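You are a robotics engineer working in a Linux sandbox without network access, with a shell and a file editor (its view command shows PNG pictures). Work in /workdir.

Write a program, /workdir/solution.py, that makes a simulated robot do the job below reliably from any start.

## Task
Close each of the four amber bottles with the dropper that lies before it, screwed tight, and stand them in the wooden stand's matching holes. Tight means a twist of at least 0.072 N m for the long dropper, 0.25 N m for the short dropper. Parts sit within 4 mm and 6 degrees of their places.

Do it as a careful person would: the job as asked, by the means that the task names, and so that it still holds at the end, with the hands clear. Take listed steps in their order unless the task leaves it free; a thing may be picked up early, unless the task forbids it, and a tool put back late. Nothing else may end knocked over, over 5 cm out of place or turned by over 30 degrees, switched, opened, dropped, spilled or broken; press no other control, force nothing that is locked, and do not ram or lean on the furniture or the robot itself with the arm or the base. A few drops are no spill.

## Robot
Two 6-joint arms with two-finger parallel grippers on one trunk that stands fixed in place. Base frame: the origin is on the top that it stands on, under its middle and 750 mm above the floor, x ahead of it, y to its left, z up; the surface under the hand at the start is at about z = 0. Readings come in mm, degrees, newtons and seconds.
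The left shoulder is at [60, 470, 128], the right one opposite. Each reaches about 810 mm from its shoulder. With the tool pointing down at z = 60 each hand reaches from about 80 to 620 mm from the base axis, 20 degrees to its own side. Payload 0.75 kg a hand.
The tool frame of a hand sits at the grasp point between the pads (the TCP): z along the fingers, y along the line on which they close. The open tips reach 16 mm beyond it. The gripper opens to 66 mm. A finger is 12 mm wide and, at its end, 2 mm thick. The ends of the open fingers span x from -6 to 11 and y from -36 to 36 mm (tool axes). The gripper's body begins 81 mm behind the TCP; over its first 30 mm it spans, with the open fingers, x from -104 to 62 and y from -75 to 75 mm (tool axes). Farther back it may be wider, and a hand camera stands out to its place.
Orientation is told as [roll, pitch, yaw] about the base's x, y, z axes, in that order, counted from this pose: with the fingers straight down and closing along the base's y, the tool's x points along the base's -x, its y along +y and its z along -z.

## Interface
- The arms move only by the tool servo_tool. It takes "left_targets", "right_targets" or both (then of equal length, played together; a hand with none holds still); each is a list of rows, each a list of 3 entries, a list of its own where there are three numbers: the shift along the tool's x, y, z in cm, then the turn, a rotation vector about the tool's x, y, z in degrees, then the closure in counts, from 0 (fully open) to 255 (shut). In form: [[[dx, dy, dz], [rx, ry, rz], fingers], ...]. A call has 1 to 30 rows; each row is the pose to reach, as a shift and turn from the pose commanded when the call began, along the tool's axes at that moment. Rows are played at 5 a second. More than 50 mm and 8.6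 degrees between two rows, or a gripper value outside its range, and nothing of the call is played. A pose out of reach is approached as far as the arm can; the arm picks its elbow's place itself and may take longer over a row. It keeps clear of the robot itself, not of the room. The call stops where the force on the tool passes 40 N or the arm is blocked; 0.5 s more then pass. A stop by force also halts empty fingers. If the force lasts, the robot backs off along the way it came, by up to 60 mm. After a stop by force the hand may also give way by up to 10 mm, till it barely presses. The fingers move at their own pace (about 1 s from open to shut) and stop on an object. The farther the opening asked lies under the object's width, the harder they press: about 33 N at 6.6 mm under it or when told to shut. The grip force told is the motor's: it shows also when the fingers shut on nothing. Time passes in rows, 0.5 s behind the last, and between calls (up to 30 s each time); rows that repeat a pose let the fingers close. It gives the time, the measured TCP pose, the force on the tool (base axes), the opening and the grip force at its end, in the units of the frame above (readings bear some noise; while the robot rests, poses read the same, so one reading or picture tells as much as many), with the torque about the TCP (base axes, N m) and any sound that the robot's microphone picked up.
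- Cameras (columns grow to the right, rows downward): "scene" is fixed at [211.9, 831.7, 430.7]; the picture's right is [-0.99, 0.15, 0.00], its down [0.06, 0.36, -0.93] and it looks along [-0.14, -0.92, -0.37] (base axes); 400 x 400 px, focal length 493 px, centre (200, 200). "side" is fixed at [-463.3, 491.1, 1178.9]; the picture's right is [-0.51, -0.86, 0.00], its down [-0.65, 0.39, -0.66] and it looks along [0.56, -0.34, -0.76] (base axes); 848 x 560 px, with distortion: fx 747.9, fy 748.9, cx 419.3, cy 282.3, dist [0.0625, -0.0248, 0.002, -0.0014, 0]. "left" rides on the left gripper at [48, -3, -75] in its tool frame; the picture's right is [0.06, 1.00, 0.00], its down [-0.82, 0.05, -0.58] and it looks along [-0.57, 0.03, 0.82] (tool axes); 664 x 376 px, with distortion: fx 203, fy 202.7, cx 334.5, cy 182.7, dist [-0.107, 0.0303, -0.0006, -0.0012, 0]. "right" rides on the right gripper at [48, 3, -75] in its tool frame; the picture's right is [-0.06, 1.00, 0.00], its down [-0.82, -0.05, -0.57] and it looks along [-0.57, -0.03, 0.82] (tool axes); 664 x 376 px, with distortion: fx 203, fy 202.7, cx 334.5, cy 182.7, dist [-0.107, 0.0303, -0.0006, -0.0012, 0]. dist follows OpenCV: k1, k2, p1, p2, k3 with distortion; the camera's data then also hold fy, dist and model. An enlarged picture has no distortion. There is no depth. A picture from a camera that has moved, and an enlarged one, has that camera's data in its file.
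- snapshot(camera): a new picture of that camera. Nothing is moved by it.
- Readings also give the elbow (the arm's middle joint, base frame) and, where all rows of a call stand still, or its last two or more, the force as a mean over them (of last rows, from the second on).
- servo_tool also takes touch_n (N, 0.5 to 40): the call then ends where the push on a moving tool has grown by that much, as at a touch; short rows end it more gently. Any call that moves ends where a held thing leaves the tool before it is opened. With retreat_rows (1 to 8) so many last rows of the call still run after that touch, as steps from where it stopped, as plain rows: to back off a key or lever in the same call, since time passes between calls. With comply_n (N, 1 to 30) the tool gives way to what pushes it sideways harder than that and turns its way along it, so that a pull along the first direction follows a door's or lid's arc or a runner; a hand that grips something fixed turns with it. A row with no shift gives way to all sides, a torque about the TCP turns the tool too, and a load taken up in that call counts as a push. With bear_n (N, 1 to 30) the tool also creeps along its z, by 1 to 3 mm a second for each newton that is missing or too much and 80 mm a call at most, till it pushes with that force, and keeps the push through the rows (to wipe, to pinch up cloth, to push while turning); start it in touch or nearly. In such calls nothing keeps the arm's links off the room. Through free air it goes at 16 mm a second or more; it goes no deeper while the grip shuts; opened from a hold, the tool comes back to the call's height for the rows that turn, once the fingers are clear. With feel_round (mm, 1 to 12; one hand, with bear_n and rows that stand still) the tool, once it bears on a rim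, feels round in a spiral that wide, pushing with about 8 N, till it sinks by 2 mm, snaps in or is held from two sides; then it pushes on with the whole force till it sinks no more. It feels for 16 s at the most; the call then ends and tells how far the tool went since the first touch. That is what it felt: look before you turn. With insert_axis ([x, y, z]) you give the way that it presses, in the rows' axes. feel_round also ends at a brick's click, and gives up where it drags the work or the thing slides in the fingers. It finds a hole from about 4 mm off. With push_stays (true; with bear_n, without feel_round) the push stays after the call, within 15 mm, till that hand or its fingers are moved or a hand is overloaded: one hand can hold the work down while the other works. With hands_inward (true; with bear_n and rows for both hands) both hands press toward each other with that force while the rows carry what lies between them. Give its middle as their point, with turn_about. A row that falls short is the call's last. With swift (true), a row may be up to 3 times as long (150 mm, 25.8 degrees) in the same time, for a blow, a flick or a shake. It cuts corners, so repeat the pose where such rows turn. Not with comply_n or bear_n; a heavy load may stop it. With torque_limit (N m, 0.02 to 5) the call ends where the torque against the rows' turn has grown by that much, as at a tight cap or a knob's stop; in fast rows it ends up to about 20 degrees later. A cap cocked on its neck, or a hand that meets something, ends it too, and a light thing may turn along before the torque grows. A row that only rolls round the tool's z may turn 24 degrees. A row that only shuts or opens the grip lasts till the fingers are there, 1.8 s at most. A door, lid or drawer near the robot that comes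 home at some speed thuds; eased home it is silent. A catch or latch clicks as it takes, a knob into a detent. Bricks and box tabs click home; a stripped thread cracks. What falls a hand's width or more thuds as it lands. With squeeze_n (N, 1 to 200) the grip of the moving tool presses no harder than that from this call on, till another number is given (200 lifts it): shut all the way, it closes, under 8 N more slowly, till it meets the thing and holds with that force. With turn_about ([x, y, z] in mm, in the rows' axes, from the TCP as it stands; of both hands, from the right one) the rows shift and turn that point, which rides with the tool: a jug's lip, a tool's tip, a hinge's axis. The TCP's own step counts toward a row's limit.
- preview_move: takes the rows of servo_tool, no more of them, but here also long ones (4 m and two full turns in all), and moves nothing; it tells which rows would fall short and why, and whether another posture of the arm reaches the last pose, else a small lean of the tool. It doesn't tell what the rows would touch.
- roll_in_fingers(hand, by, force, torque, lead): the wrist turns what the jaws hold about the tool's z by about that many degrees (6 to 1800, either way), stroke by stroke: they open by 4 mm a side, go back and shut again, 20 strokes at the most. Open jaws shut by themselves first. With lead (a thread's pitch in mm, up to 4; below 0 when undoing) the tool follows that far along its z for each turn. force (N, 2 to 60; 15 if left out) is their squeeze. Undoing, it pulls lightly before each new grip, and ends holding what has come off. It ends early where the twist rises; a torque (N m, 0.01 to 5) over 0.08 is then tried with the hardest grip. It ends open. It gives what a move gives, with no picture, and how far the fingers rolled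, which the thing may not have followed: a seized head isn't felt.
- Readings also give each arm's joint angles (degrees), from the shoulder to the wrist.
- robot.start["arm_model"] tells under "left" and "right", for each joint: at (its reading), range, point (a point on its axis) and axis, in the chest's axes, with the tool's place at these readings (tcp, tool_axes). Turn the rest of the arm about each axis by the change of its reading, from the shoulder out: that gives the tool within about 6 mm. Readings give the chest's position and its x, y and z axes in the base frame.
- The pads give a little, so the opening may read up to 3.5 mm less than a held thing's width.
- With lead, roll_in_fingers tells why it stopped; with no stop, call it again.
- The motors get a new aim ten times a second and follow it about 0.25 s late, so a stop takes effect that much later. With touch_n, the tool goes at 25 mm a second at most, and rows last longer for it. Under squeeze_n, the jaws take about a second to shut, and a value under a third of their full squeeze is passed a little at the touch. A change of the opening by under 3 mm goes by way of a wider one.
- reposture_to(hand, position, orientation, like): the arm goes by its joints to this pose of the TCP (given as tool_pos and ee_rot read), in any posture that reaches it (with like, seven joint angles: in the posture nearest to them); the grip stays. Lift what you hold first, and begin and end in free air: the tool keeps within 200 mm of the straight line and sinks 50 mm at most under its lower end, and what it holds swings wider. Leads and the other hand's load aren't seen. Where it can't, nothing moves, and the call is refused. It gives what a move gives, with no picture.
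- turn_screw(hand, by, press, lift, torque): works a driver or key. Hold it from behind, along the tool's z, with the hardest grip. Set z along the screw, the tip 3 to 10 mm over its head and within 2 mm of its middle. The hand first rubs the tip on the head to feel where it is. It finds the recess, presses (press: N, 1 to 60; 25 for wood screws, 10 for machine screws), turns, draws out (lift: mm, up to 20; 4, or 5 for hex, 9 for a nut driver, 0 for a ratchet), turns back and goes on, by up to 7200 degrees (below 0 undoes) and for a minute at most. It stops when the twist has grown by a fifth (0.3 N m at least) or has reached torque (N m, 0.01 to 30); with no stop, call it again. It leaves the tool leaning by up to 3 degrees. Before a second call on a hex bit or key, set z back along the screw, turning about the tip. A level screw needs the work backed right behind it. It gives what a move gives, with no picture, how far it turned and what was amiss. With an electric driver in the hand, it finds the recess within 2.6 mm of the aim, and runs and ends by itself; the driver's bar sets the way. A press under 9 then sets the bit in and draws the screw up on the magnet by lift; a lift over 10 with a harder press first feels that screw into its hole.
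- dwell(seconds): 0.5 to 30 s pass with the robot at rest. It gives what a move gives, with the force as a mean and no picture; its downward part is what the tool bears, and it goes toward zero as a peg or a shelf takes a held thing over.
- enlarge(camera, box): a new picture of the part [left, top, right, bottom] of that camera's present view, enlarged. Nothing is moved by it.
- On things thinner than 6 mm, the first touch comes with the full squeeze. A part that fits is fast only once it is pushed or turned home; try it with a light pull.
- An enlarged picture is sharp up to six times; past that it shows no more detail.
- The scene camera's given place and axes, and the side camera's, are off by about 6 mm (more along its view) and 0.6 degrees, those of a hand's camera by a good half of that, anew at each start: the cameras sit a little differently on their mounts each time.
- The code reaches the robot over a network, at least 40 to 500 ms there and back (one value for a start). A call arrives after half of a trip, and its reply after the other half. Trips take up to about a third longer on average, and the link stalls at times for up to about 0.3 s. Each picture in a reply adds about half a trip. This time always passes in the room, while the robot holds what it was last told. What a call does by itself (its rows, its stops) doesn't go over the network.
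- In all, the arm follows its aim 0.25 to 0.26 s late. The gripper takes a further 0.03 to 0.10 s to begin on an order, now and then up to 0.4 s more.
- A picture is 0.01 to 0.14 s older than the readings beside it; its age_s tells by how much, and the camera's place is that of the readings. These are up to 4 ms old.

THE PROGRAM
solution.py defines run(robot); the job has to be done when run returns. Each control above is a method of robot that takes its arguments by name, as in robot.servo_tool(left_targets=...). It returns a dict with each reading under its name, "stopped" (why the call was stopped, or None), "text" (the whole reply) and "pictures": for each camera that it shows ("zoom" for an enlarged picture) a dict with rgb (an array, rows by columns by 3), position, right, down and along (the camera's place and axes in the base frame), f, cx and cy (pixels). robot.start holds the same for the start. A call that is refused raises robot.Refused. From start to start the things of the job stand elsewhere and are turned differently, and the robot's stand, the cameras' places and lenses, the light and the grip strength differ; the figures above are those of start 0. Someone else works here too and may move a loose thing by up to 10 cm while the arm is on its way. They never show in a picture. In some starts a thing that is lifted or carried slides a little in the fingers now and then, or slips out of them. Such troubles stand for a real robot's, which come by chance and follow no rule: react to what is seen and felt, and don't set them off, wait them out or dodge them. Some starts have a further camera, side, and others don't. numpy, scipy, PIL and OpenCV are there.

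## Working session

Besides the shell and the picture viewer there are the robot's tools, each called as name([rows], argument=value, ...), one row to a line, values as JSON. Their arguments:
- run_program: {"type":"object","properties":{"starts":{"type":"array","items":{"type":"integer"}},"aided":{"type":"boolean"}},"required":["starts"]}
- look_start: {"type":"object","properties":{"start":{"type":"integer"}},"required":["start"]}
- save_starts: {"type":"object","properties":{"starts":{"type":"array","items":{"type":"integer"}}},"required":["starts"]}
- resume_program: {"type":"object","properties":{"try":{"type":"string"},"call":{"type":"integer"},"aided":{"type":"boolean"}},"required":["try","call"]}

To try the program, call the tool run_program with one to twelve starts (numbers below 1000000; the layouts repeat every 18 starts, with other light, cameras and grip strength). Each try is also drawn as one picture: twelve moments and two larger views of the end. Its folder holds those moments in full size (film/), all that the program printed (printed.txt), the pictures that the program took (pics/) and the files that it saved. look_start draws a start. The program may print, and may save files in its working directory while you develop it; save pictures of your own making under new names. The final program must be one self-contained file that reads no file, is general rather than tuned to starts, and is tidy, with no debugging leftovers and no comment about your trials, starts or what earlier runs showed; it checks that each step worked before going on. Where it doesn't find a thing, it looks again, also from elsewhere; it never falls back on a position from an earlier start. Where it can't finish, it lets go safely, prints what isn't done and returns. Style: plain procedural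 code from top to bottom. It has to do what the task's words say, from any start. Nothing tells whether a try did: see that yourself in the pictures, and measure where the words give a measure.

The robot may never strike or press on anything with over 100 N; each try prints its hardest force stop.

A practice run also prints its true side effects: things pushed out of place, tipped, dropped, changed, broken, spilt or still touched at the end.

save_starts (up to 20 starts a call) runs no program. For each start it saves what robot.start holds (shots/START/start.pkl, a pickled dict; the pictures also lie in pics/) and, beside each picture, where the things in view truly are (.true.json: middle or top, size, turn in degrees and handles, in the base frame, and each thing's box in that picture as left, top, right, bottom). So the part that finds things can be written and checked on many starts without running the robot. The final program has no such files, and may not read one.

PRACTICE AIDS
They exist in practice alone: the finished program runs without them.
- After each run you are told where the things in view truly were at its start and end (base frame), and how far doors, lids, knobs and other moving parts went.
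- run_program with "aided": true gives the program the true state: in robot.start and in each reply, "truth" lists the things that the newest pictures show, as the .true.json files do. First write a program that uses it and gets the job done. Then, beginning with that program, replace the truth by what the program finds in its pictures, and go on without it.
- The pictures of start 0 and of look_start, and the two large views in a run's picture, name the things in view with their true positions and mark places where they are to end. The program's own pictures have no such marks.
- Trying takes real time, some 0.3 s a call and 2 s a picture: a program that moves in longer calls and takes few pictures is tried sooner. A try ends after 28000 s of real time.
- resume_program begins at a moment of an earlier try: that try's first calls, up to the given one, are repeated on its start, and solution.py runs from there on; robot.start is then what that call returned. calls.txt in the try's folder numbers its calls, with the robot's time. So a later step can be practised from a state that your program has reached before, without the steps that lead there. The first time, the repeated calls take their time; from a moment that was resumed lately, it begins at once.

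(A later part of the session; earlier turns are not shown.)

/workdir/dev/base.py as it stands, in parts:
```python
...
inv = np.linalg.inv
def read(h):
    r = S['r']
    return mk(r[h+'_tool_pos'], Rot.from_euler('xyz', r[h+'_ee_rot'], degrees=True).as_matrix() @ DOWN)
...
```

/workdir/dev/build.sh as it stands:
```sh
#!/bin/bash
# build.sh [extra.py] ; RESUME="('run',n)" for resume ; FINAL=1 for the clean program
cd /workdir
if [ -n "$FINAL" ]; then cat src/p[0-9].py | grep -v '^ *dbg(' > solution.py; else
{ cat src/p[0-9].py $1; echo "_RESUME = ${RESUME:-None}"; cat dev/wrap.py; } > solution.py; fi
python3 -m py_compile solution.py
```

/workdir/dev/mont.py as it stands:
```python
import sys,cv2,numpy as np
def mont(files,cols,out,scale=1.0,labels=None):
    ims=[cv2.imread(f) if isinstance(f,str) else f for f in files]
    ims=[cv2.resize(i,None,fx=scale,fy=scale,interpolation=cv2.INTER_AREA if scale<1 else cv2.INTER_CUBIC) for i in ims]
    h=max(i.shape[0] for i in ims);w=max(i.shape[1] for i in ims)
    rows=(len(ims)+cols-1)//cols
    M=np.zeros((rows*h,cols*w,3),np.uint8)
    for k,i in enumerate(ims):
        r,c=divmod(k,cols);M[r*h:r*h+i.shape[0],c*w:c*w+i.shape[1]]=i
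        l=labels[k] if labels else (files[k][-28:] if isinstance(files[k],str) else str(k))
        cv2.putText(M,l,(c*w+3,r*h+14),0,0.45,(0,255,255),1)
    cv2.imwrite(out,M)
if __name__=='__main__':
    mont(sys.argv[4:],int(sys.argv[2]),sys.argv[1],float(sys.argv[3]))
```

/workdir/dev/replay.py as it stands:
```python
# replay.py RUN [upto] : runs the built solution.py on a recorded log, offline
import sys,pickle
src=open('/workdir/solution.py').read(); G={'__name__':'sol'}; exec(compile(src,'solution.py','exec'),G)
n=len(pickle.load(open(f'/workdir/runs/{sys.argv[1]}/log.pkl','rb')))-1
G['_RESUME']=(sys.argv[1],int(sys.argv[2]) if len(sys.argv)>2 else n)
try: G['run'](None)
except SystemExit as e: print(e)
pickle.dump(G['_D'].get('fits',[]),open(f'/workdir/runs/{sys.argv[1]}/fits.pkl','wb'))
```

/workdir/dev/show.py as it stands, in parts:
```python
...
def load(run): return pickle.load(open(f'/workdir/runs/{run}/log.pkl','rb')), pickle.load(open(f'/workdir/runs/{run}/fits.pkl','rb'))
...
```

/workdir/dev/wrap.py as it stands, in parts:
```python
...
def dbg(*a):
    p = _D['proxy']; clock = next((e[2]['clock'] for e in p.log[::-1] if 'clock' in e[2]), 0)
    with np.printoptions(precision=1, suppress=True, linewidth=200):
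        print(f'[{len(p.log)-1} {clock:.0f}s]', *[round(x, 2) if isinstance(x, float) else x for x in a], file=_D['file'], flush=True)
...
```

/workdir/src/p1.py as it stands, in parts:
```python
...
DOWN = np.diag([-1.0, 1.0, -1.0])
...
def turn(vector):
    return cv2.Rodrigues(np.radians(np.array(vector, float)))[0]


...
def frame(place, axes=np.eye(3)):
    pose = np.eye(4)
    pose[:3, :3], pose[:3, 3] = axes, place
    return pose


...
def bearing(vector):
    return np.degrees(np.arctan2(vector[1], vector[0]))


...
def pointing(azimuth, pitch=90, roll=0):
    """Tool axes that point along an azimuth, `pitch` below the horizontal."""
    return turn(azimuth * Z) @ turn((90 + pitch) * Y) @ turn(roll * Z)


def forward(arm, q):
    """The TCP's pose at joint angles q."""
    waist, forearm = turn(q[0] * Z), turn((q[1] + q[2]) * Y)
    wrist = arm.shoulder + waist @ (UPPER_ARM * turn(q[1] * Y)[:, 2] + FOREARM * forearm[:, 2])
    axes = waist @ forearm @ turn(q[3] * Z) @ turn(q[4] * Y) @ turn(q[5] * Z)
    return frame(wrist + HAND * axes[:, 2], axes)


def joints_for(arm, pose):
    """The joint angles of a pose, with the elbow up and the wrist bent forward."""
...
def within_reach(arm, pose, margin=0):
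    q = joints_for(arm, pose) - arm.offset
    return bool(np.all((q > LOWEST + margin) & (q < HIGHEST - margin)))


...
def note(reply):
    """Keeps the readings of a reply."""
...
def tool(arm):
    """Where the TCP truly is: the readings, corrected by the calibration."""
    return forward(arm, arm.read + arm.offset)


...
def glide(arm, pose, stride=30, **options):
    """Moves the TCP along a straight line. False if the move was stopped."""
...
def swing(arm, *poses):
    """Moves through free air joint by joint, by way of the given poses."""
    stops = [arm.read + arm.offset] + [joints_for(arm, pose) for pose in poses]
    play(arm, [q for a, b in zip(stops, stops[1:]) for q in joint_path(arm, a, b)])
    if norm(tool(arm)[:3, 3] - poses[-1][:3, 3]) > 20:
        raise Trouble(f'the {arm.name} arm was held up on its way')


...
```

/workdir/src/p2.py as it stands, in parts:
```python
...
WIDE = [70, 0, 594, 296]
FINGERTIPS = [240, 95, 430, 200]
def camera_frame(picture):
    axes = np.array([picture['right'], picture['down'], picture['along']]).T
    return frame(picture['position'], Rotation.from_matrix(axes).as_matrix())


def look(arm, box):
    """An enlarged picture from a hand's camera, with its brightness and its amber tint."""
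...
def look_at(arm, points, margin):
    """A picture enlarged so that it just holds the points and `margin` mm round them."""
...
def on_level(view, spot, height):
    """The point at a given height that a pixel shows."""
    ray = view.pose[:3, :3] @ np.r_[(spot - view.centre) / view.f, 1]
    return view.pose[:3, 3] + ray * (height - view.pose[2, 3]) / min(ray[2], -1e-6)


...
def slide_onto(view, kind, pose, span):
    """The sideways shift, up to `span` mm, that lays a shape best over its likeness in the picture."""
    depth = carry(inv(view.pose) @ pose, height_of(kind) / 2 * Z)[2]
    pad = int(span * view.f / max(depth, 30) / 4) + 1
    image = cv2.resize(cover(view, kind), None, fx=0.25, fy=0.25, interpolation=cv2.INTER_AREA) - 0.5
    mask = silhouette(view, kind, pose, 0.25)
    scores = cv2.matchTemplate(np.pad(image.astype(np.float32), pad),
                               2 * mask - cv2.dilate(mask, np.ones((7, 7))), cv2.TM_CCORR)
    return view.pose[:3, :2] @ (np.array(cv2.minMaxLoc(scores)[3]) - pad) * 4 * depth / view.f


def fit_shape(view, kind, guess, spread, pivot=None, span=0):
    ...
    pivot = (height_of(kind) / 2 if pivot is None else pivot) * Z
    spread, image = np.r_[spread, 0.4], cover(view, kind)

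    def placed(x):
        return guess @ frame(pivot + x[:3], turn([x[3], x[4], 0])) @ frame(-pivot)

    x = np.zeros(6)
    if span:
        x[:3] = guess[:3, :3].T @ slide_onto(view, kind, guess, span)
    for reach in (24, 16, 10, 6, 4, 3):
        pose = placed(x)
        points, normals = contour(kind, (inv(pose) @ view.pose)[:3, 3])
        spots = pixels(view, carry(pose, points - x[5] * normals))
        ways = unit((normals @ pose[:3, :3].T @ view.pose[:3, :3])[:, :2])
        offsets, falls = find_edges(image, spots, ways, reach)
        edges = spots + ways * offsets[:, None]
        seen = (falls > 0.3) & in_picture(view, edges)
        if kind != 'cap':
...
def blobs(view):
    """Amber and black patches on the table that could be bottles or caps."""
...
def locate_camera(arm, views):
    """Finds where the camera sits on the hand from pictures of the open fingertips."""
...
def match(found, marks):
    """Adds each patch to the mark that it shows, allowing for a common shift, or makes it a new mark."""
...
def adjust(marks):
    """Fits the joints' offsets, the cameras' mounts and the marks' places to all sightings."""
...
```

```bash
cd /workdir; python3 - <<'E'
s=open('/workdir/src/p2.py').read()
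s=s.replace('''    """The sideways shift, up to `span` mm, that lays a shape best over its likeness in the picture."""''','''    """The shift, up to `span` mm, that lays a shape best over its likeness in the picture; its score."""''')
s=s.replace('''    return view.pose[:3, :2] @ (np.array(cv2.minMaxLoc(scores)[3]) - pad) * 4 * depth / view.f''','''    _, score, _, spot = cv2.minMaxLoc(scores)
    return view.pose[:3, :2] @ (np.array(spot) - pad) * 4 * depth / view.f, score''')
s=s.replace("slide_onto(view, kind, guess, span)\n","slide_onto(view, kind, guess, span)[0]\n")
open('/workdir/src/p2.py','w').write(s)
E
cat > src/p3.py <<'E'


# ---------------------------------------------------------------- finding the things

# Poses of the left hand (x, y, z, azimuth, pitch, roll); the right hand's are their mirror images.
PARK = (250, 400, 260, -20, 90, 0)
VIEWPOINTS = [(190, 380, 290, 20, 90, 0), (190, 150, 230, -120, 30, 180), (260, 280, 280, 70, 90, 0),
              (190, 50, 280, 0, 75, 0), (170, 160, 230, -20, 60, 0), (290, 30, 250, -175, 90, 0),
              (160, 260, 250, 20, 90, 180), (250, 220, 220, -120, 45, 0)]


def own_pose(arm, x, y, z, azimuth, pitch, roll):
    return frame([x, y * arm.sign, z], pointing(azimuth * arm.sign, pitch, roll * arm.sign))


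def park(arm):
    swing(arm, own_pose(arm, *PARK))


def get_ready(robot):
    start = robot.start
    world.robot, world.things = robot, []
    world.arms = [SimpleNamespace(name=name, sign=sign, offset=np.zeros(6), fitted=np.zeros(12),
                                  side=np.zeros(6), grip=0) for name, sign in (('left', 1), ('right', -1))]
    for arm in world.arms:
        arm.shoulder = np.add(start['chest position'], start['arm_model'][arm.name]['point'][1])
    note(start)
    for arm in world.arms:
        picture = start['pictures'][arm.name]
        arm.mount = arm.rough_mount = arm.told_mount = inv(tool(arm)) @ camera_frame(picture)
        arm.lens = np.array([[picture['f'], 0, picture['cx']],
                             [0, picture.get('fy', picture['f']), picture['cy']], [0, 0, 1]])
        arm.distortion = np.array(picture.get('dist', np.zeros(5)), float)
        arm.size = np.array(picture['rgb'].shape[1::-1])
        park(arm)


def learn_table(arm, views):
    """Notes how the bare table looks to this camera."""
    def usual(name):
        values = []
        for view in views:
            rows, columns = np.mgrid[:view.bright.shape[0] // 2:8, :view.bright.shape[1]:8].reshape(2, -1)
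            places = np.array([on_level(view, spot, 0) for spot in np.c_[columns, rows]])
            bare = (np.abs(places[:, 0] - 240) < 130) & (np.abs(places[:, 1] - 120) < 300)
            values.append(getattr(view, name)[rows[bare], columns[bare]])
        return np.median(np.concatenate(values))

    arm.table_bright, arm.table_amber, arm.table_red = usual('bright'), usual('amber'), usual('red')


def survey():
    """Looks over the table from many sides; calibrates both arms on the bottles and caps seen."""
    marks = []
    for arm in world.arms:
        views, tips = [], []
        for i, viewpoint in enumerate(VIEWPOINTS):
            swing(arm, own_pose(arm, *viewpoint))
            views.append(look(arm, WIDE))
            if i in (2, 5, 6):
                tips.append(look(arm, FINGERTIPS))
        park(arm)
        locate_camera(arm, tips)
        learn_table(arm, views)
        arm.views = views
    waiting = [view for arm in world.arms for view in arm.views]
    for view in waiting:
        view.count = len(blobs(view))
    for view in sorted(waiting, key=lambda view: (-view.arm.sign, -view.count)):
        view.pose = forward(view.arm, view.read + view.arm.offset) @ view.arm.mount
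        match(blobs(view), marks)
        if any(len(mark.blobs) > 1 for mark in marks):
            adjust([mark for mark in marks if len(mark.blobs) > 1])
    return marks
E
cat > dev/t1.py <<'E'


def run(robot):
    get_ready(robot)
    marks = survey()
    T = [t for t in pickle_layout if 'dropper' in t['name']] if 0 else [t for e in robot.log for t in e[2].get('truth') or [] if 'dropper' in t['name']]
    for arm in world.arms: dbg(arm.name, arm.fitted, (arm.rough_mount - arm.told_mount)[:3, 3], arm.table_bright, arm.table_amber*100, arm.table_red*100)
    for m in marks:
        def centre(t):
            a = np.radians(t['yaw'] + 90)
            return np.array(t['centre']) + (0 if 'bottle' in t['name'] else (t['size'][2] / 2 - 41.6 + 16) * -np.array([np.cos(a), np.sin(a), 0]))
        t = min(T, key=lambda t: norm(centre(t) - m.place))
        dbg(m.family, len(m.blobs), m.place, t['name'], (m.place - centre(t))[:2], 'miss', np.array([getattr(b, 'miss', -1) for b in m.blobs]), int(np.median([b.area for b in m.blobs])))
    if not robot._r: return
    right = world.arms[1]
    st = [t for e in robot.log for t in e[2].get('truth') or [] if 'stand' in t['name']][0]['centre']
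    for dy, z in ((0, 230), (50, 150), (-50, 150)):
        G = frame([st[0], st[1] + dy, z], pointing(0 if dy else 5, 90)); swing(right, G)
        for i in range(4):
            dbg('settle', (inv(tool(right)) @ G)[:3, 3], 10 * (joints_for(right, G) - right.read - right.offset)); glide(right, G)
        look_at(right, [np.array(st) + [0, dy + k, 12] for k in ((-70, 70) if dy else (-110, 110))], 35)
    park(right)
    for m in marks:
        if m.family == 'cap' and len(m.blobs) > 2:
            arm = world.arms[0] if m.place[1] > 0 else right
            for pitch in (85, 75, 65, 55):
                R = pointing(bearing(m.place - arm.shoulder), pitch); G = frame(m.place - 190 * R[:, 2], R)
                if within_reach(arm, G, 5): break
            swing(arm, G); look_at(arm, [m.place], 110 * .6); look_at(arm, [m.place + 45 * X], 60); park(arm)
E
dev/build.sh dev/t1.py
```

```text
(no output)
```

run_program(starts=[1,3,7,10,14,17], aided=true)

```text
start 1: the program ran to its end; ended at 42 s after 23 calls; force stops 0; side effects: none; picture: runs/007_start1/film.png
truly, at the start (base frame, mm): large dropper bottle middle [98.0, 310.0, 56.0], turned -158.0 degrees; slim dropper bottle middle [266.0, 245.0, 29.0], turned 87.0 degrees; squat dropper bottle middle [406.0, 10.0, 28.0], turned 168.0 degrees; squat dropper bottle middle [245.0, -72.0, 28.0], turned 147.0 degrees; long dropper middle [220.0, 323.0, 8.0], turned -116.0 degrees; short dropper middle [380.0, 272.0, 10.0], turned -136.0 degrees; short dropper middle [362.0, 186.0, 10.0], turned -106.0 degrees; short dropper middle [284.0, -4.0, 10.0], turned -106.0 degrees; perfume cap middle [513.0, 284.0, 159.0], turned -82.0 degrees; deodorant cap middle [509.0, 108.0, 100.0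], turned -94.0 degrees; perfume bottle middle [513.0, 284.0, 111.0], turned -82.0 degrees; roll-on deodorant middle [509.0, 108.0, 57.0], turned -94.0 degrees; swivel mirror middle [596.0, 269.0, 239.0], turned to 124.1 degrees (shut 0.0, open 180.0); organiser lid middle [543.0, 268.0, 121.0], turned to -0.0 degrees (shut 0.0, open 67.0); organiser top drawer middle [546.0, 269.0, 80.0], slid to 0.0 (shut 0.0, open 140.0); wooden bottle stand middle [400.0, -260.0, 12.0], turned -90.0 degrees
truly, at the end (base frame, mm): large dropper bottle middle [98.0, 310.0, 56.0], turned -158.0 degrees; slim dropper bottle middle [266.0, 245.0, 29.0], turned 87.0 degrees; squat dropper bottle middle [406.0, 10.0, 28.0], turned 168.0 degrees; squat dropper bottle middle [245.0, -72.0, 28.0], turned 147.0 degrees; long dropper middle [220.0, 323.0, 8.0], turned -116.0 degrees; short dropper middle [380.0, 272.0, 10.0], turned -136.0 degrees; short dropper middle [362.0, 186.0, 10.0], turned -106.0 degrees; short dropper middle [284.0, -4.0, 10.0], turned -106.0 degrees; glass stirring rod middle [265.0, -400.0, 3.0], turned -82.0 degrees; small beaker middle [400.0, -450.0, 34.0], turned -60.0 degrees; perfume cap middle [513.0, 284.0, 159.0], turned -82.0 degrees; oil pump middle [561.0, -420.0, 183.0], slid to -0.0 (shut 0.0, open 15.0); wooden bottle stand middle [400.0, -260.0, 12.0], turned -90.0 degrees; perfume bottle middle [513.0, 284.0, 111.0], turned -82.0 degrees; kitchen scale middle [315.0, -640.0, 9.0], turned -90.0 degrees; organiser lid middle [543.0, 268.0, 121.0], turned to -0.0 degrees (shut 0.0, open 67.0)
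truly, parts that move: swivel mirror turns from 0 (shut) to 180 (open) degrees: 124.1 at the start, 124.1 to 124.1 on the way, 124.1 at the end; organiser lid turns from 0 (shut) to 67 (open) degrees: -0 at the start, -0 to -0 on the way, -0 at the end; organiser top drawer slides from 0 (shut) to 140 (open) mm: 0 at the start, 0 to 0 on the way, 0 at the end; oil pump slides from 0 (shut) to 15 (open) mm: -0 at the start, -0 to -0 on the way, -0 at the end; kitchen scale tare button slides from 0 (shut) to 2 (open) mm: -0 at the start, -0 to -0 on the way, -0 at the end
Traceback (most recent call last):
  File "solution.py", line 646, in run
    try: _run0(p)
         ~~~~~^^^
  File "solution.py", line 571, in run
    marks = survey()
  File "solution.py", line 555, in survey
    locate_camera(arm, tips)
    ~~~~~~~~~~~~~^^^^^^^^^^^
  File "solution.py", line 441, in locate_camera
    raise Trouble(f'the {arm.name} camera does not show its fingertips clearly')
<run_path>.Trouble: the left camera does not show its fingertips clearly

start 3: the program ran to its end; ended at 146 s after 83 calls; force stops 0; side effects: none; picture: runs/007_start3/film.png
truly, at the start (base frame, mm): large dropper bottle middle [279.0, 344.0, 56.0], turned 165.0 degrees; slim dropper bottle middle [272.0, 188.0, 29.0], turned 80.0 degrees; squat dropper bottle middle [272.0, 111.0, 28.0], turned 48.0 degrees; squat dropper bottle middle [228.0, -56.0, 28.0], turned -111.0 degrees; long dropper middle [221.0, 271.0, 8.0], turned -101.0 degrees; short dropper middle [366.0, 243.0, 10.0], turned -104.0 degrees; short dropper middle [235.0, 110.0, 10.0], turned -115.0 degrees; short dropper middle [284.0, -100.0, 10.0], turned -130.0 degrees; deodorant cap middle [509.0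, 8.0, 100.0], turned -94.0 degrees; roll-on deodorant middle [509.0, 8.0, 57.0], turned -94.0 degrees; perfume cap middle [513.0, 184.0, 159.0], turned -82.0 degrees; perfume bottle middle [513.0, 184.0, 111.0], turned -82.0 degrees; organiser lid middle [543.0, 168.0, 121.0], turned to -0.0 degrees (shut 0.0, open 67.0); swivel mirror middle [596.0, 169.0, 239.0], turned to 124.1 degrees (shut 0.0, open 180.0); organiser top drawer middle [546.0, 169.0, 80.0], slid to 0.0 (shut 0.0, open 140.0); organiser bottom drawer middle [545.0, 169.0, 23.0], slid to 0.0 (shut 0.0, open 140.0)
truly, at the end (base frame, mm): large dropper bottle middle [279.0, 344.0, 56.0], turned 165.0 degrees; slim dropper bottle middle [272.0, 188.0, 29.0], turned 80.0 degrees; squat dropper bottle middle [272.0, 111.0, 28.0], turned 48.0 degrees; squat dropper bottle middle [228.0, -56.0, 28.0], turned -111.0 degrees; long dropper middle [221.0, 271.0, 8.0], turned -101.0 degrees; short dropper middle [366.0, 243.0, 10.0], turned -104.0 degrees; short dropper middle [235.0, 110.0, 10.0], turned -115.0 degrees; short dropper middle [284.0, -100.0, 10.0], turned -130.0 degrees; glass stirring rod middle [265.0, -500.0, 3.0], turned -82.0 degrees; wooden bottle stand middle [400.0, -360.0, 12.0], turned -90.0 degrees; small beaker middle [400.0, -550.0, 34.0], turned -60.0 degrees; oil pump middle [561.0, -520.0, 183.0], slid to -0.0 (shut 0.0, open 15.0); perfume cap middle [513.0, 184.0, 159.0], turned -82.0 degrees; perfume bottle middle [513.0, 184.0, 111.0], turned -82.0 degrees; jojoba pump bottle middle [575.0, -520.0, 80.0], turned -90.0 degrees; organiser lid middle [543.0, 168.0, 121.0], turned to -0.0 degrees (shut 0.0, open 67.0)
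truly, parts that move: organiser lid turns from 0 (shut) to 67 (open) degrees: -0 at the start, -0 to -0 on the way, -0 at the end; swivel mirror turns from 0 (shut) to 180 (open) degrees: 124.1 at the start, 124.1 to 124.1 on the way, 124.1 at the end; organiser top drawer slides from 0 (shut) to 140 (open) mm: 0 at the start, 0 to 0 on the way, 0 at the end; organiser bottom drawer slides from 0 (shut) to 140 (open) mm: 0 at the start, 0 to 0 on the way, 0 at the end; oil pump slides from 0 (shut) to 15 (open) mm: -0 at the start, -0 to -0 on the way, -0 at the end

start 7: the program ran to its end; ended at 138 s after 79 calls; force stops 0; side effects: none; picture: runs/007_start7/film.png
truly, at the start (base frame, mm): large dropper bottle middle [166.0, 202.0, 56.0], turned -106.0 degrees; slim dropper bottle middle [237.0, 418.0, 29.0], turned 116.0 degrees; squat dropper bottle middle [419.0, 273.0, 28.0], turned -12.0 degrees; squat dropper bottle middle [195.0, 6.0, 28.0], turned 72.0 degrees; long dropper middle [238.0, 315.0, 8.0], turned -89.0 degrees; short dropper middle [320.0, 248.0, 10.0], turned -121.0 degrees; short dropper middle [325.0, 168.0, 10.0], turned -119.0 degrees; short dropper middle [300.0, 11.0, 10.0], turned -71.0 degrees; perfume cap middle [513.0, 234.0, 159.0], turned -82.0 degrees; deodorant cap middle [509.0, 58.0, 100.0], turned -94.0 degrees; perfume bottle middle [513.0, 234.0, 111.0], turned -82.0 degrees; roll-on deodorant middle [509.0, 58.0, 57.0], turned -94.0 degrees; organiser lid middle [543.0, 218.0, 121.0], turned to -0.0 degrees (shut 0.0, open 67.0); swivel mirror middle [596.0, 219.0, 239.0], turned to 124.1 degrees (shut 0.0, open 180.0); organiser top drawer middle [546.0, 219.0, 80.0], slid to 0.0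 (shut 0.0, open 140.0); make-up organiser middle [554.0, 218.0, 129.0], turned -90.0 degrees
truly, at the end (base frame, mm): large dropper bottle middle [166.0, 202.0, 56.0], turned -106.0 degrees; slim dropper bottle middle [237.0, 418.0, 29.0], turned 116.0 degrees; squat dropper bottle middle [419.0, 273.0, 28.0], turned -12.0 degrees; squat dropper bottle middle [195.0, 6.0, 28.0], turned 72.0 degrees; long dropper middle [238.0, 315.0, 8.0], turned -89.0 degrees; short dropper middle [320.0, 248.0, 10.0], turned -121.0 degrees; short dropper middle [325.0, 168.0, 10.0], turned -119.0 degrees; short dropper middle [300.0, 11.0, 10.0], turned -71.0 degrees; glass stirring rod middle [265.0, -450.0, 3.0], turned -82.0 degrees; small beaker middle [400.0, -500.0, 34.0], turned -60.0 degrees; wooden bottle stand middle [400.0, -310.0, 12.0], turned -90.0 degrees; perfume cap middle [513.0, 234.0, 159.0], turned -82.0 degrees; oil pump middle [562.0, -470.0, 183.0], slid to -0.0 (shut 0.0, open 15.0); perfume bottle middle [513.0, 234.0, 111.0], turned -82.0 degrees; organiser lid middle [543.0, 218.0, 121.0], turned to -0.0 degrees (shut 0.0, open 67.0); jojoba pump bottle middle [575.0, -470.0, 80.0], turned -90.0 degrees
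truly, parts that move: organiser lid turns from 0 (shut) to 67 (open) degrees: -0 at the start, -0 to -0 on the way, -0 at the end; swivel mirror turns from 0 (shut) to 180 (open) degrees: 124.1 at the start, 124.1 to 124.1 on the way, 124.1 at the end; organiser top drawer slides from 0 (shut) to 140 (open) mm: 0 at the start, 0 to 0 on the way, 0 at the end; oil pump slides from 0 (shut) to 15 (open) mm: -0 at the start, -0 to -0 on the way, -0 at the end; organiser bottom drawer slides from 0 (shut) to 140 (open) mm: 0 at the start, 0 to 0 on the way, 0 at the end

start 10: the program ran to its end; ended at 134 s after 79 calls; force stops 0; side effects: none; picture: runs/007_start10/film.png
truly, at the start (base frame, mm): large dropper bottle middle [132.0, 72.0, 56.0], turned -143.0 degrees; slim dropper bottle middle [216.0, 175.0, 29.0], turned 126.0 degrees; squat dropper bottle middle [265.0, 3.0, 28.0], turned 32.0 degrees; squat dropper bottle middle [403.0, 15.0, 28.0], turned 51.0 degrees; long dropper middle [187.0, 250.0, 8.0], turned -77.0 degrees; short dropper middle [330.0, 274.0, 10.0], turned -135.0 degrees; short dropper middle [384.0, 153.0, 10.0], turned -127.0 degrees; short dropper middle [355.0, 58.0, 10.0], turned -68.0 degrees; perfume cap middle [513.0, 234.0, 159.0], turned -82.0 degrees; deodorant cap middle [509.0, 58.0, 100.0], turned -94.0 degrees; wooden bottle stand middle [400.0, -310.0, 12.0], turned -90.0 degrees; perfume bottle middle [513.0, 234.0, 111.0], turned -82.0 degrees; roll-on deodorant middle [509.0, 58.0, 57.0], turned -94.0 degrees; organiser lid middle [543.0, 218.0, 121.0], turned to -0.0 degrees (shut 0.0, open 67.0); swivel mirror middle [596.0, 219.0, 239.0], turned to 124.1 degrees (shut 0.0, open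 180.0); organiser top drawer middle [546.0, 219.0, 80.0], slid to 0.0 (shut 0.0, open 140.0)
truly, at the end (base frame, mm): large dropper bottle middle [132.0, 72.0, 56.0], turned -143.0 degrees; slim dropper bottle middle [216.0, 175.0, 29.0], turned 126.0 degrees; squat dropper bottle middle [265.0, 3.0, 28.0], turned 32.0 degrees; squat dropper bottle middle [403.0, 15.0, 28.0], turned 51.0 degrees; long dropper middle [187.0, 250.0, 8.0], turned -77.0 degrees; short dropper middle [330.0, 274.0, 10.0], turned -135.0 degrees; short dropper middle [384.0, 153.0, 10.0], turned -127.0 degrees; short dropper middle [355.0, 58.0, 10.0], turned -68.0 degrees; glass stirring rod middle [265.0, -450.0, 3.0], turned -82.0 degrees; small beaker middle [400.0, -500.0, 34.0], turned -60.0 degrees; wooden bottle stand middle [400.0, -310.0, 12.0], turned -90.0 degrees; oil pump middle [561.0, -470.0, 183.0], slid to -0.0 (shut 0.0, open 15.0); perfume cap middle [513.0, 234.0, 159.0], turned -82.0 degrees; perfume bottle middle [513.0, 234.0, 111.0], turned -82.0 degrees; organiser lid middle [543.0, 218.0, 121.0], turned to -0.0 degrees (shut 0.0, open 67.0); jojoba pump bottle middle [575.0, -470.0, 80.0], turned -90.0 degrees
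truly, parts that move: organiser lid turns from 0 (shut) to 67 (open) degrees: -0 at the start, -0 to -0 on the way, -0 at the end; swivel mirror turns from 0 (shut) to 180 (open) degrees: 124.1 at the start, 124.1 to 124.1 on the way, 124.1 at the end; organiser top drawer slides from 0 (shut) to 140 (open) mm: 0 at the start, 0 to 0 on the way, 0 at the end; oil pump slides from 0 (shut) to 15 (open) mm: -0 at the start, -0 to -0 on the way, -0 at the end; organiser bottom drawer slides from 0 (shut) to 140 (open) mm: 0 at the start, 0 to 0 on the way, 0 at the end

start 14: the program ran to its end; ended at 178 s after 87 calls; force stops 0; side effects: none; picture: runs/007_start14/film.png
truly, at the start (base frame, mm): large dropper bottle middle [256.0, 440.0, 56.0], turned -116.0 degrees; slim dropper bottle middle [361.0, 2.0, 29.0], turned -122.0 degrees; squat dropper bottle middle [335.0, -59.0, 28.0], turned -51.0 degrees; squat dropper bottle middle [148.0, -60.0, 28.0], turned 157.0 degrees; long dropper middle [229.0, 363.0, 8.0], turned -123.0 degrees; short dropper middle [226.0, 217.0, 10.0], turned -109.0 degrees; short dropper middle [316.0, 121.0, 10.0], turned -106.0 degrees; short dropper middle [255.0, -60.0, 10.0], turned -83.0 degrees; deodorant cap middle [459.0, 58.0, 100.0], turned -94.0 degrees; roll-on deodorant middle [459.0, 58.0, 57.0], turned -94.0 degrees; perfume cap middle [463.0, 234.0, 159.0], turned -82.0 degrees; swivel mirror middle [546.0, 219.0, 239.0], turned to 124.1 degrees (shut 0.0, open 180.0); perfume bottle middle [463.0, 234.0, 111.0], turned -82.0 degrees; organiser lid middle [493.0, 218.0, 121.0], turned to -0.0 degrees (shut 0.0, open 67.0); organiser top drawer middle [496.0, 219.0, 80.0], slid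 to 0.0 (shut 0.0, open 140.0); make-up organiser middle [505.0, 218.0, 129.0], turned -90.0 degrees
truly, at the end (base frame, mm): large dropper bottle middle [256.0, 440.0, 56.0], turned -116.0 degrees; slim dropper bottle middle [361.0, 2.0, 29.0], turned -122.0 degrees; squat dropper bottle middle [335.0, -59.0, 28.0], turned -51.0 degrees; squat dropper bottle middle [148.0, -60.0, 28.0], turned 157.0 degrees; long dropper middle [229.0, 363.0, 8.0], turned -123.0 degrees; short dropper middle [226.0, 217.0, 10.0], turned -109.0 degrees; short dropper middle [316.0, 121.0, 10.0], turned -106.0 degrees; short dropper middle [255.0, -60.0, 10.0], turned -83.0 degrees; glass stirring rod middle [215.0, -450.0, 3.0], turned -82.0 degrees; small beaker middle [350.0, -500.0, 34.0], turned -60.0 degrees; oil pump middle [511.0, -470.0, 183.0], slid to -0.0 (shut 0.0, open 15.0); wooden bottle stand middle [350.0, -310.0, 12.0], turned -90.0 degrees; perfume cap middle [463.0, 234.0, 159.0], turned -82.0 degrees; perfume bottle middle [463.0, 234.0, 111.0], turned -82.0 degrees; organiser lid middle [493.0, 218.0, 121.0], turned to -0.0 degrees (shut 0.0, open 67.0); jojoba pump bottle middle [525.0, -470.0, 80.0], turned -90.0 degrees
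truly, parts that move: swivel mirror turns from 0 (shut) to 180 (open) degrees: 124.1 at the start, 124.1 to 124.1 on the way, 124.1 at the end; organiser lid turns from 0 (shut) to 67 (open) degrees: -0 at the start, -0 to -0 on the way, -0 at the end; organiser top drawer slides from 0 (shut) to 140 (open) mm: 0 at the start, 0 to 0 on the way, 0 at the end; oil pump slides from 0 (shut) to 15 (open) mm: -0 at the start, -0 to -0 on the way, -0 at the end

start 17: the program ran to its end; ended at 132 s after 79 calls; force stops 0; side effects: none; picture: runs/007_start17/film.png
truly, at the start (base frame, mm): large dropper bottle middle [421.0, 425.0, 56.0], turned -7.0 degrees; slim dropper bottle middle [207.0, 220.0, 29.0], turned -132.0 degrees; squat dropper bottle middle [88.0, -46.0, 28.0], turned 63.0 degrees; squat dropper bottle middle [311.0, -41.0, 28.0], turned -4.0 degrees; long dropper middle [298.0, 366.0, 8.0], turned -112.0 degrees; short dropper middle [307.0, 201.0, 10.0], turned -132.0 degrees; short dropper middle [161.0, 55.0, 10.0], turned -82.0 degrees; short dropper middle [262.0, 36.0, 10.0], turned -134.0 degrees; deodorant cap middle [459.0, 8.0, 100.0], turned -94.0 degrees; roll-on deodorant middle [459.0, 8.0, 57.0], turned -94.0 degrees; perfume cap middle [463.0, 184.0, 159.0], turned -82.0 degrees; organiser lid middle [493.0, 168.0, 121.0], turned to -0.0 degrees (shut 0.0, open 67.0); perfume bottle middle [463.0, 184.0, 111.0], turned -82.0 degrees; swivel mirror middle [546.0, 169.0, 239.0], turned to 124.1 degrees (shut 0.0, open 180.0); organiser top drawer middle [496.0, 169.0, 80.0], slid to 0.0 (shut 0.0, open 140.0); make-up organiser middle [505.0, 168.0, 129.0], turned -90.0 degrees
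truly, at the end (base frame, mm): large dropper bottle middle [421.0, 425.0, 56.0], turned -7.0 degrees; slim dropper bottle middle [207.0, 220.0, 29.0], turned -132.0 degrees; squat dropper bottle middle [88.0, -46.0, 28.0], turned 63.0 degrees; squat dropper bottle middle [311.0, -41.0, 28.0], turned -4.0 degrees; long dropper middle [298.0, 366.0, 8.0], turned -112.0 degrees; short dropper middle [307.0, 201.0, 10.0], turned -132.0 degrees; short dropper middle [161.0, 55.0, 10.0], turned -82.0 degrees; short dropper middle [262.0, 36.0, 10.0], turned -134.0 degrees; wooden bottle stand middle [350.0, -360.0, 12.0], turned -90.0 degrees; glass stirring rod middle [215.0, -500.0, 3.0], turned -82.0 degrees; small beaker middle [350.0, -550.0, 34.0], turned -60.0 degrees; oil pump middle [511.0, -520.0, 183.0], slid to -0.0 (shut 0.0, open 15.0); perfume cap middle [463.0, 184.0, 159.0], turned -82.0 degrees; perfume bottle middle [463.0, 184.0, 111.0], turned -82.0 degrees; jojoba pump bottle middle [525.0, -520.0, 80.0], turned -90.0 degrees; organiser lid middle [493.0, 168.0, 121.0], turned to -0.0 degrees (shut 0.0, open 67.0)
truly, parts that move: organiser lid turns from 0 (shut) to 67 (open) degrees: -0 at the start, -0 to -0 on the way, -0 at the end; swivel mirror turns from 0 (shut) to 180 (open) degrees: 124.1 at the start, 124.1 to 124.1 on the way, 124.1 at the end; organiser top drawer slides from 0 (shut) to 140 (open) mm: 0 at the start, 0 to 0 on the way, 0 at the end; oil pump slides from 0 (shut) to 15 (open) mm: -0 at the start, -0 to -0 on the way, -0 at the end; organiser bottom drawer slides from 0 (shut) to 140 (open) mm: 0 at the start, 0 to 0 on the way, 0 at the end
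```

```bash
cd /workdir
for s in 3 10 14; do grep -v settle runs/007_start$s/dbg.txt | cut -d']' -f2- | cut -c1-150; done; grep settle runs/007_start10/dbg.txt;  python3 dev/show.py 007_start1 0-23 4 0.5
```

```text
 left [ 1.   0.2  0.2 -2.7 -0.9  0.3  0.4 -0.2 -0.3 -0.2  0.4  0. ] [-2.8 -1.1 -0.5] 91.04874 -4.26691 -2.385718
 right [-0.  -0.2 -0.   0.2 -0.5  1.9  0.8  0.4 -0.5 -0.2  0.4  0. ] [-1.6 -1.1  7.3] 103.558876 -4.325645 -2.1567466
 bottle 12 [230.7 -53.8  24.2] squat dropper bottle [2.7 2.2] miss [ 1.6  1.3  1.9 13.8  2.2  1.9  1.6  3.4  3.   1.5  0.5  1.6] 944
 bottle 9 [273.3 111.7  24.7] squat dropper bottle [1.3 0.7] miss [1.4 0.5 1.2 0.7 1.  0.6 1.2 2.5 3.3] 940
 bottle 8 [274.5 187.9  25.4] slim dropper bottle [ 2.5 -0.1] miss [ 2.1  1.1  1.6  4.   1.2  1.7 34.5  4.4] 928
 bottle 1 [319.9 401.9  22. ] large dropper bottle [40.9 57.9] miss [-1] 4608
 cap 8 [182.  278.8   9.3] long dropper [-0.8  0.4] miss [1.1 1.5 2.7 0.5 1.  3.4 3.9 1.5] 624
 cap 11 [224.5 115.3   7.5] short dropper [0.3 0.3] miss [0.9 0.3 3.3 1.1 0.9 0.6 1.7 0.7 1.  2.8 1.3] 683
 cap 12 [275.7 -90.1   6.9] short dropper [0.8 2.2] miss [0.4 2.2 1.3 2.3 1.1 0.8 2.8 0.7 0.4 1.2 2.7 3.5] 672
 cap 8 [353.6 246.    9.3] short dropper [-0.4  0. ] miss [1.3 0.7 0.5 1.8 1.3 1.1 1.6 2. ] 640
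 cap 1 [316.1 353.7  10. ] large dropper bottle [37.1  9.7] miss [-1] 914
 bottle 1 [505.  151.2  22. ] short dropper [151.1 -94.8] miss [-1] 382
 bottle 2 [282.6 351.8  47.9] large dropper bottle [3.6 7.8] miss [0.8 3. ] 3035
 cap 4 [283.4 346.9  10.1] large dropper bottle [4.4 2.9] miss [ 8.9 10.1  8.8  2.6] 442
 cap 2 [49.4 -2.1 10.4] squat dropper bottle [-178.6   53.9] miss [2.1 3.1] 536
 bottle 1 [287.1 420.7  22. ] large dropper bottle [ 8.1 76.7] miss [-1] 4479
 cap 1 [271.8 379.6  10. ] large dropper bottle [-7.2 35.6] miss [-1] 597
 real 210.42
 left [-2.4  0.5 -0.2  5.  -0.8 -5.  -0.  -0.1 -0.  -0.1  0.7 -0. ] [-4.4 -2.1  3.6] 97.790085 -4.8187504 -2.7574394
 right [-1.  -0.4  0.3  2.3  1.5  1.8  0.4 -0.2  0.1  0.3  0.8  0. ] [ 3.7  0.4 -6.6] 90.741 -2.3607922 -1.1967882
 bottle 4 [215.6 177.4  24.4] slim dropper bottle [-0.4  2.4] miss [3.1 4.4 1.2 2.8] 769
 bottle 6 [262.7   2.   23.8] squat dropper bottle [-2.3 -1. ] miss [ 1.8  2.8  0.4  1.1 14.2  0.8] 1027
 bottle 1 [367.2  15.5  22. ] squat dropper bottle [-35.8   0.5] miss [-1] 1062
 bottle 2 [509.3 216.7  22.8] short dropper [134.8  56.6] miss [46.9  1.2] 392
 cap 10 [340.5  51.    8.8] short dropper [-3.5 -2.6] miss [0.9 1.5 0.8 3.6 1.8 2.6 1.7 1.8 2.1 2.3] 612
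 cap 10 [319.2 283.5   8.1] short dropper [-2.   0.7] miss [1.5 3.2 1.1 2.2 1.2 2.3 0.2 1.4 0.8 1.3] 645
 cap 1 [347.4 155.3  10. ] short dropper [-27.1  -4.9] miss [-1] 601
 cap 1 [ 343.7 -207.1   10. ] squat dropper bottle [  78.7 -210.1] miss [-1] 225
 cap 1 [205.7 181.4  10. ] slim dropper bottle [-10.3   6.4] miss [-1] 222
 cap 1 [ 12.8 112.8  10. ] large dropper bottle [-119.2   40.8] miss [-1] 312
 bottle 2 [401.9  12.8  22.1] squat dropper bottle [-1.1 -2.2] miss [0.2 0.1] 1214
 cap 7 [372.1 160.    8.7] short dropper [-2.4 -0.2] miss [1.1 3.1 1.  0.6 0.9 1.6 0.4] 626
 bottle 2 [126.9  72.2  48.6] large dropper bottle [-5.1  0.2] miss [1.3 0.9] 4111
 cap 2 [36.4 -1.5 10.1] large dropper bottle [-95.6 -73.5] miss [2.7 1.9] 703
 cap 5 [145.1 243.4   9.5] long dropper [-4.   2.2] miss [0.9 0.7 0.5 0.6 0.3] 613
 cap 1 [404.5  15.8  10. ] squat dropper bottle [1.5 0.8] miss [-1] 501
 cap 1 [421.4  76.2  10. ] squat dropper bottle [18.4 61.2] miss [-1] 296
 cap 2 [259.1  -3.6   9.8] squat dropper bottle [-5.9 -6.6] miss [0.9 1.1] 258
 cap 1 [ 45.2 116.3  10. ] large dropper bottle [-86.8  44.3] miss [-1] 300
 cap 1 [508.2   9.5  10. ] squat dropper bottle [105.2  -5.5] miss [-1] 380
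 real 183.86
 left [-2.2 -0.7 -0.   4.6 -1.5 -0.4  0.4 -0.1 -0.   0.3  0.8 -0. ] [ 1.6 -2.5  1.3] 97.56472 -1.8994391 -1.7328417
 right [-1.5  0.2 -0.   2.3  1.7  2.2  0.4  0.1 -0.1 -0.1  0.4  0. ] [-0.4 -0.9  2.1] 94.3633 -0.9114773 -1.4004257
 cap 11 [214.8 223.5   9. ] short dropper [0.5 2.4] miss [2.3 3.  1.5 1.7 2.  1.3 1.8 2.1 1.4 0.3 0.7] 793
 cap 11 [305.  121.9   9.8] short dropper [ 0.4 -2.4] miss [1.1 2.5 3.2 0.6 0.8 1.1 0.1 1.5 1.5 2.2 1.3] 754
 cap 6 [201.3 389.1  11.2] long dropper [4.9 4.9] miss [1.3 1.6 1.  1.5 1.6 4.8] 649
 cap 1 [244.  432.6  10. ] large dropper bottle [-12.   -7.4] miss [-1] 394
 cap 1 [469.3 382.2  10. ] large dropper bottle [213.3 -57.8] miss [-1] 672
 bottle 2 [333.5 -62.6  22.3] squat dropper bottle [-1.5 -3.6] miss [1.7 1.4] 650
 cap 12 [240.4 -64.4   8.9] short dropper [-2.8 -3. ] miss [2.  1.5 1.4 1.3 2.2 1.3 0.5 1.3 0.7 0.6 1.5 1. ] 803
 bottle 1 [379.  -16.6  22. ] slim dropper bottle [ 18.  -18.6] miss [-1] 1300
 bottle 1 [351.7 -81.   22. ] squat dropper bottle [ 16.7 -22. ] miss [-1] 1466
 cap 1 [58.7 -7.3 10. ] squat dropper bottle [-89.3  52.7] miss [-1] 926
 cap 3 [332.6 -65.6   8.9] squat dropper bottle [-2.4 -6.6] miss [1.5 2.5 1. ] 342
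 cap 3 [351.8 -11.   11. ] slim dropper bottle [ -9.2 -13. ] miss [ 2.9  3.9 16.8] 399
 cap 2 [150.2 -61.3   9.4] squat dropper bottle [ 2.2 -1.3] miss [1.3 1.2] 246
 cap 1 [378.2  70.2  10. ] slim dropper bottle [17.2 68.2] miss [-1] 246
 cap 1 [385.   -1.1  10. ] slim dropper bottle [24.  -3.1] miss [-1] 313
 real 226.85
[45 91s] settle [ 0.8  1.  -5.8] [ 0.9 -3.6 -6.6  2.   5.6  2.3]
[46 92s] settle [-0.8 -0.8  0.1] [-0.6 -1.5  2.1 -1.7 -4.2 -4.7]
[47 93s] settle [ 0.9  0.7 -0.8] [-1.  -0.6 -0.8  4.7  2.3  3.6]
[48 94s] settle [-0.5 -1.   2.3] [ 0.8  0.5  3.7 -4.6 -3.7 -2.2]
[51 97s] settle [-2.5  0.2 -1.8] [-0.6  1.5 -5.6 -2.3  1.1 -4.7]
[52 98s] settle [ 1.5 -0.1  1.5] [ 0.4 -3.4  7.5  1.2 -6.6  0.7]
[53 100s] settle [ 0.8 -0.5 -1.9] [-0.5 -1.8 -1.2  1.1  4.1 -0.5]
[54 101s] settle [ 0.1 -0.4  2.1] [-0.   1.7  1.9 -0.8 -1.5  0.7]
[57 104s] settle [ 1.1  0.1 -0.9] [ 5.  -1.4 -0.1 -8.1  3.   6.7]
[58 105s] settle [-1.9  0.4  0.1] [-0.7 -0.4  0.7  0.6 -6.5  1.8]
[59 106s] settle [ 1.4 -0.2  0.8] [-0.6  1.1  0.3  1.8  3.5 -0.8]
[60 107s] settle [-1.7 -0.7 -1.2] [ 0.5 -1.6 -0.3 -4.7 -3.7  2.4]Traceback (most recent call last):
  File "/workdir/dev/show.py", line 19, in <module>
    items+=[pic(run,n) for n in range(int(a),min(int(b or a)+1,len(load(run)[0]))) if load(run)[0][n][2].get('pictures')]
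            ~~~^^^^^^^
  File "/workdir/dev/show.py", line 8, in pic
    im=np.ascontiguousarray((255*(cv2.imdecode(p['rgb'],1)[...,::-1]/255.)**.6).astype('uint8')); lab=f'{run[-7:]} {n} {log[n][1]["camera"]}'
                                  ~~~~~~~~~~~~^^^^^^^^^^^^
cv2.error: OpenCV(4.12.0) /io/opencv/modules/imgcodecs/src/loadsave.cpp:1268: error: (-215:Assertion failed) buf.checkVector(1, CV_8U) > 0 in function 'imdecode_'
```

```bash
cd /workdir; sed -i "s/for n in range(int(a),min/for n in range(max(1,int(a)),min/" dev/show.py; cat > dev/lag.py <<'E'
import pickle,sys
exec(open('/workdir/src/p1.py').read())
def series(run,h):
    log=pickle.load(open(f'runs/{run}/log.pkl','rb')); a=SimpleNamespace(shoulder=np.array([60,470.*(1 if h=='left' else -1),128]))
    rd=lambda r: frame(r[h+'_tool_pos'],Rotation.from_euler('xyz',r[h+'_ee_rot'],degrees=True).as_matrix()@DOWN)
    C=rd(log[0][2]); out=[]
    for n,(name,kw,r) in enumerate(log):
        if name=='servo_tool' and h+'_targets' in kw:
            row=kw[h+'_targets'][-1]; C=C@frame(np.array(row[0])*10,turn(row[1]))
            out.append((n,joints_for(a,C),joints_for(a,rd(r)),np.array(r[h+'_joint angles'])[[0,1,3,4,5,6]]))
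    return out
if __name__=='__main__':
    np.set_printoptions(precision=2,suppress=True,linewidth=200)
    o=series('007_start10','right')
    for p,(n,c,r,j) in zip(o,o[1:]):
        if 36<n<61: print(n,'dcmd',c-p[1],'lag',c-r)
E
python3 dev/lag.py; python3 dev/show.py 007_start14 3-23 4 0.48
```

```text
39 dcmd [  2.98 -58.2   74.06  -0.61 -16.45  18.27] lag [-0.19  0.11 -0.07  0.14  0.18 -0.03]
42 dcmd [-38.8   14.13   5.6   45.71 -11.5   -7.36] lag [ 0.49  0.72 -0.09 -0.02 -0.62  0.5 ]
44 dcmd [ -4.88 -19.48  -5.04 -46.09  15.79 104.06] lag [ 1.01 -0.04 -0.63 -1.08  0.26  1.27]
45 dcmd [  5.46  34.42 -25.65  -2.66  -8.89  17.23] lag [ 0.81  0.86 -1.38 -0.82  0.35  0.94]
46 dcmd [ 0.12 -1.54 -0.68  0.68  1.15  0.26] lag [ 0.78 -0.46 -1.2  -0.5   0.52  0.49]
47 dcmd [-0.38 -0.16  1.21 -0.67 -1.02 -0.97] lag [ 0.36 -0.53 -0.27 -0.53  0.15  0.36]
48 dcmd [-0.18 -0.06 -1.09  0.97  0.82  0.87] lag [ 0.36 -0.47 -0.91 -0.49  0.37  0.64]
49 dcmd [ 0.45  0.87  1.37 -0.95 -0.96 -0.72] lag [ 0.46  0.37 -0.06 -0.78  0.07  0.24]
51 dcmd [  6.09   6.46   7.41   0.84 -13.22  12.06] lag [ 0.26  0.88 -0.51 -0.37  0.2   0.23]
52 dcmd [-0.35  0.16 -1.58 -0.72  0.72 -0.98] lag [ 0.01  0.55 -0.78 -0.74  0.15 -0.21]
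53 dcmd [ 0.23 -1.54  1.77  0.62 -1.27  0.52] lag [ 0.15 -0.83  0.11 -0.14 -0.06  0.18]
54 dcmd [-0.29 -0.17 -1.13  0.11  1.01 -0.37] lag [-0.09 -0.65 -0.71 -0.22  0.4  -0.07]
55 dcmd [-0.05  1.37  1.19 -0.58 -0.74  0.44] lag [-0.15  0.58 -0.06 -0.48  0.03 -0.05]
57 dcmd [-13.83  -8.79   9.58   1.    -2.03 -14.62] lag [ 0.31 -0.67 -0.15 -0.53  0.37  0.13]
58 dcmd [ 0.9  -0.13 -0.14 -1.3   0.91  1.15] lag [ 0.64 -0.69 -0.21 -0.96  0.33  0.79]
59 dcmd [-0.4  -0.04  0.21  0.41 -1.25  0.19] lag [ 0.25 -0.59 -0.04 -0.43  0.08  0.72]
60 dcmd [-0.15  1.3   0.04  0.33  0.96 -0.58] lag [ 0.22  0.43 -0.07 -0.74  0.31  0.46]
```

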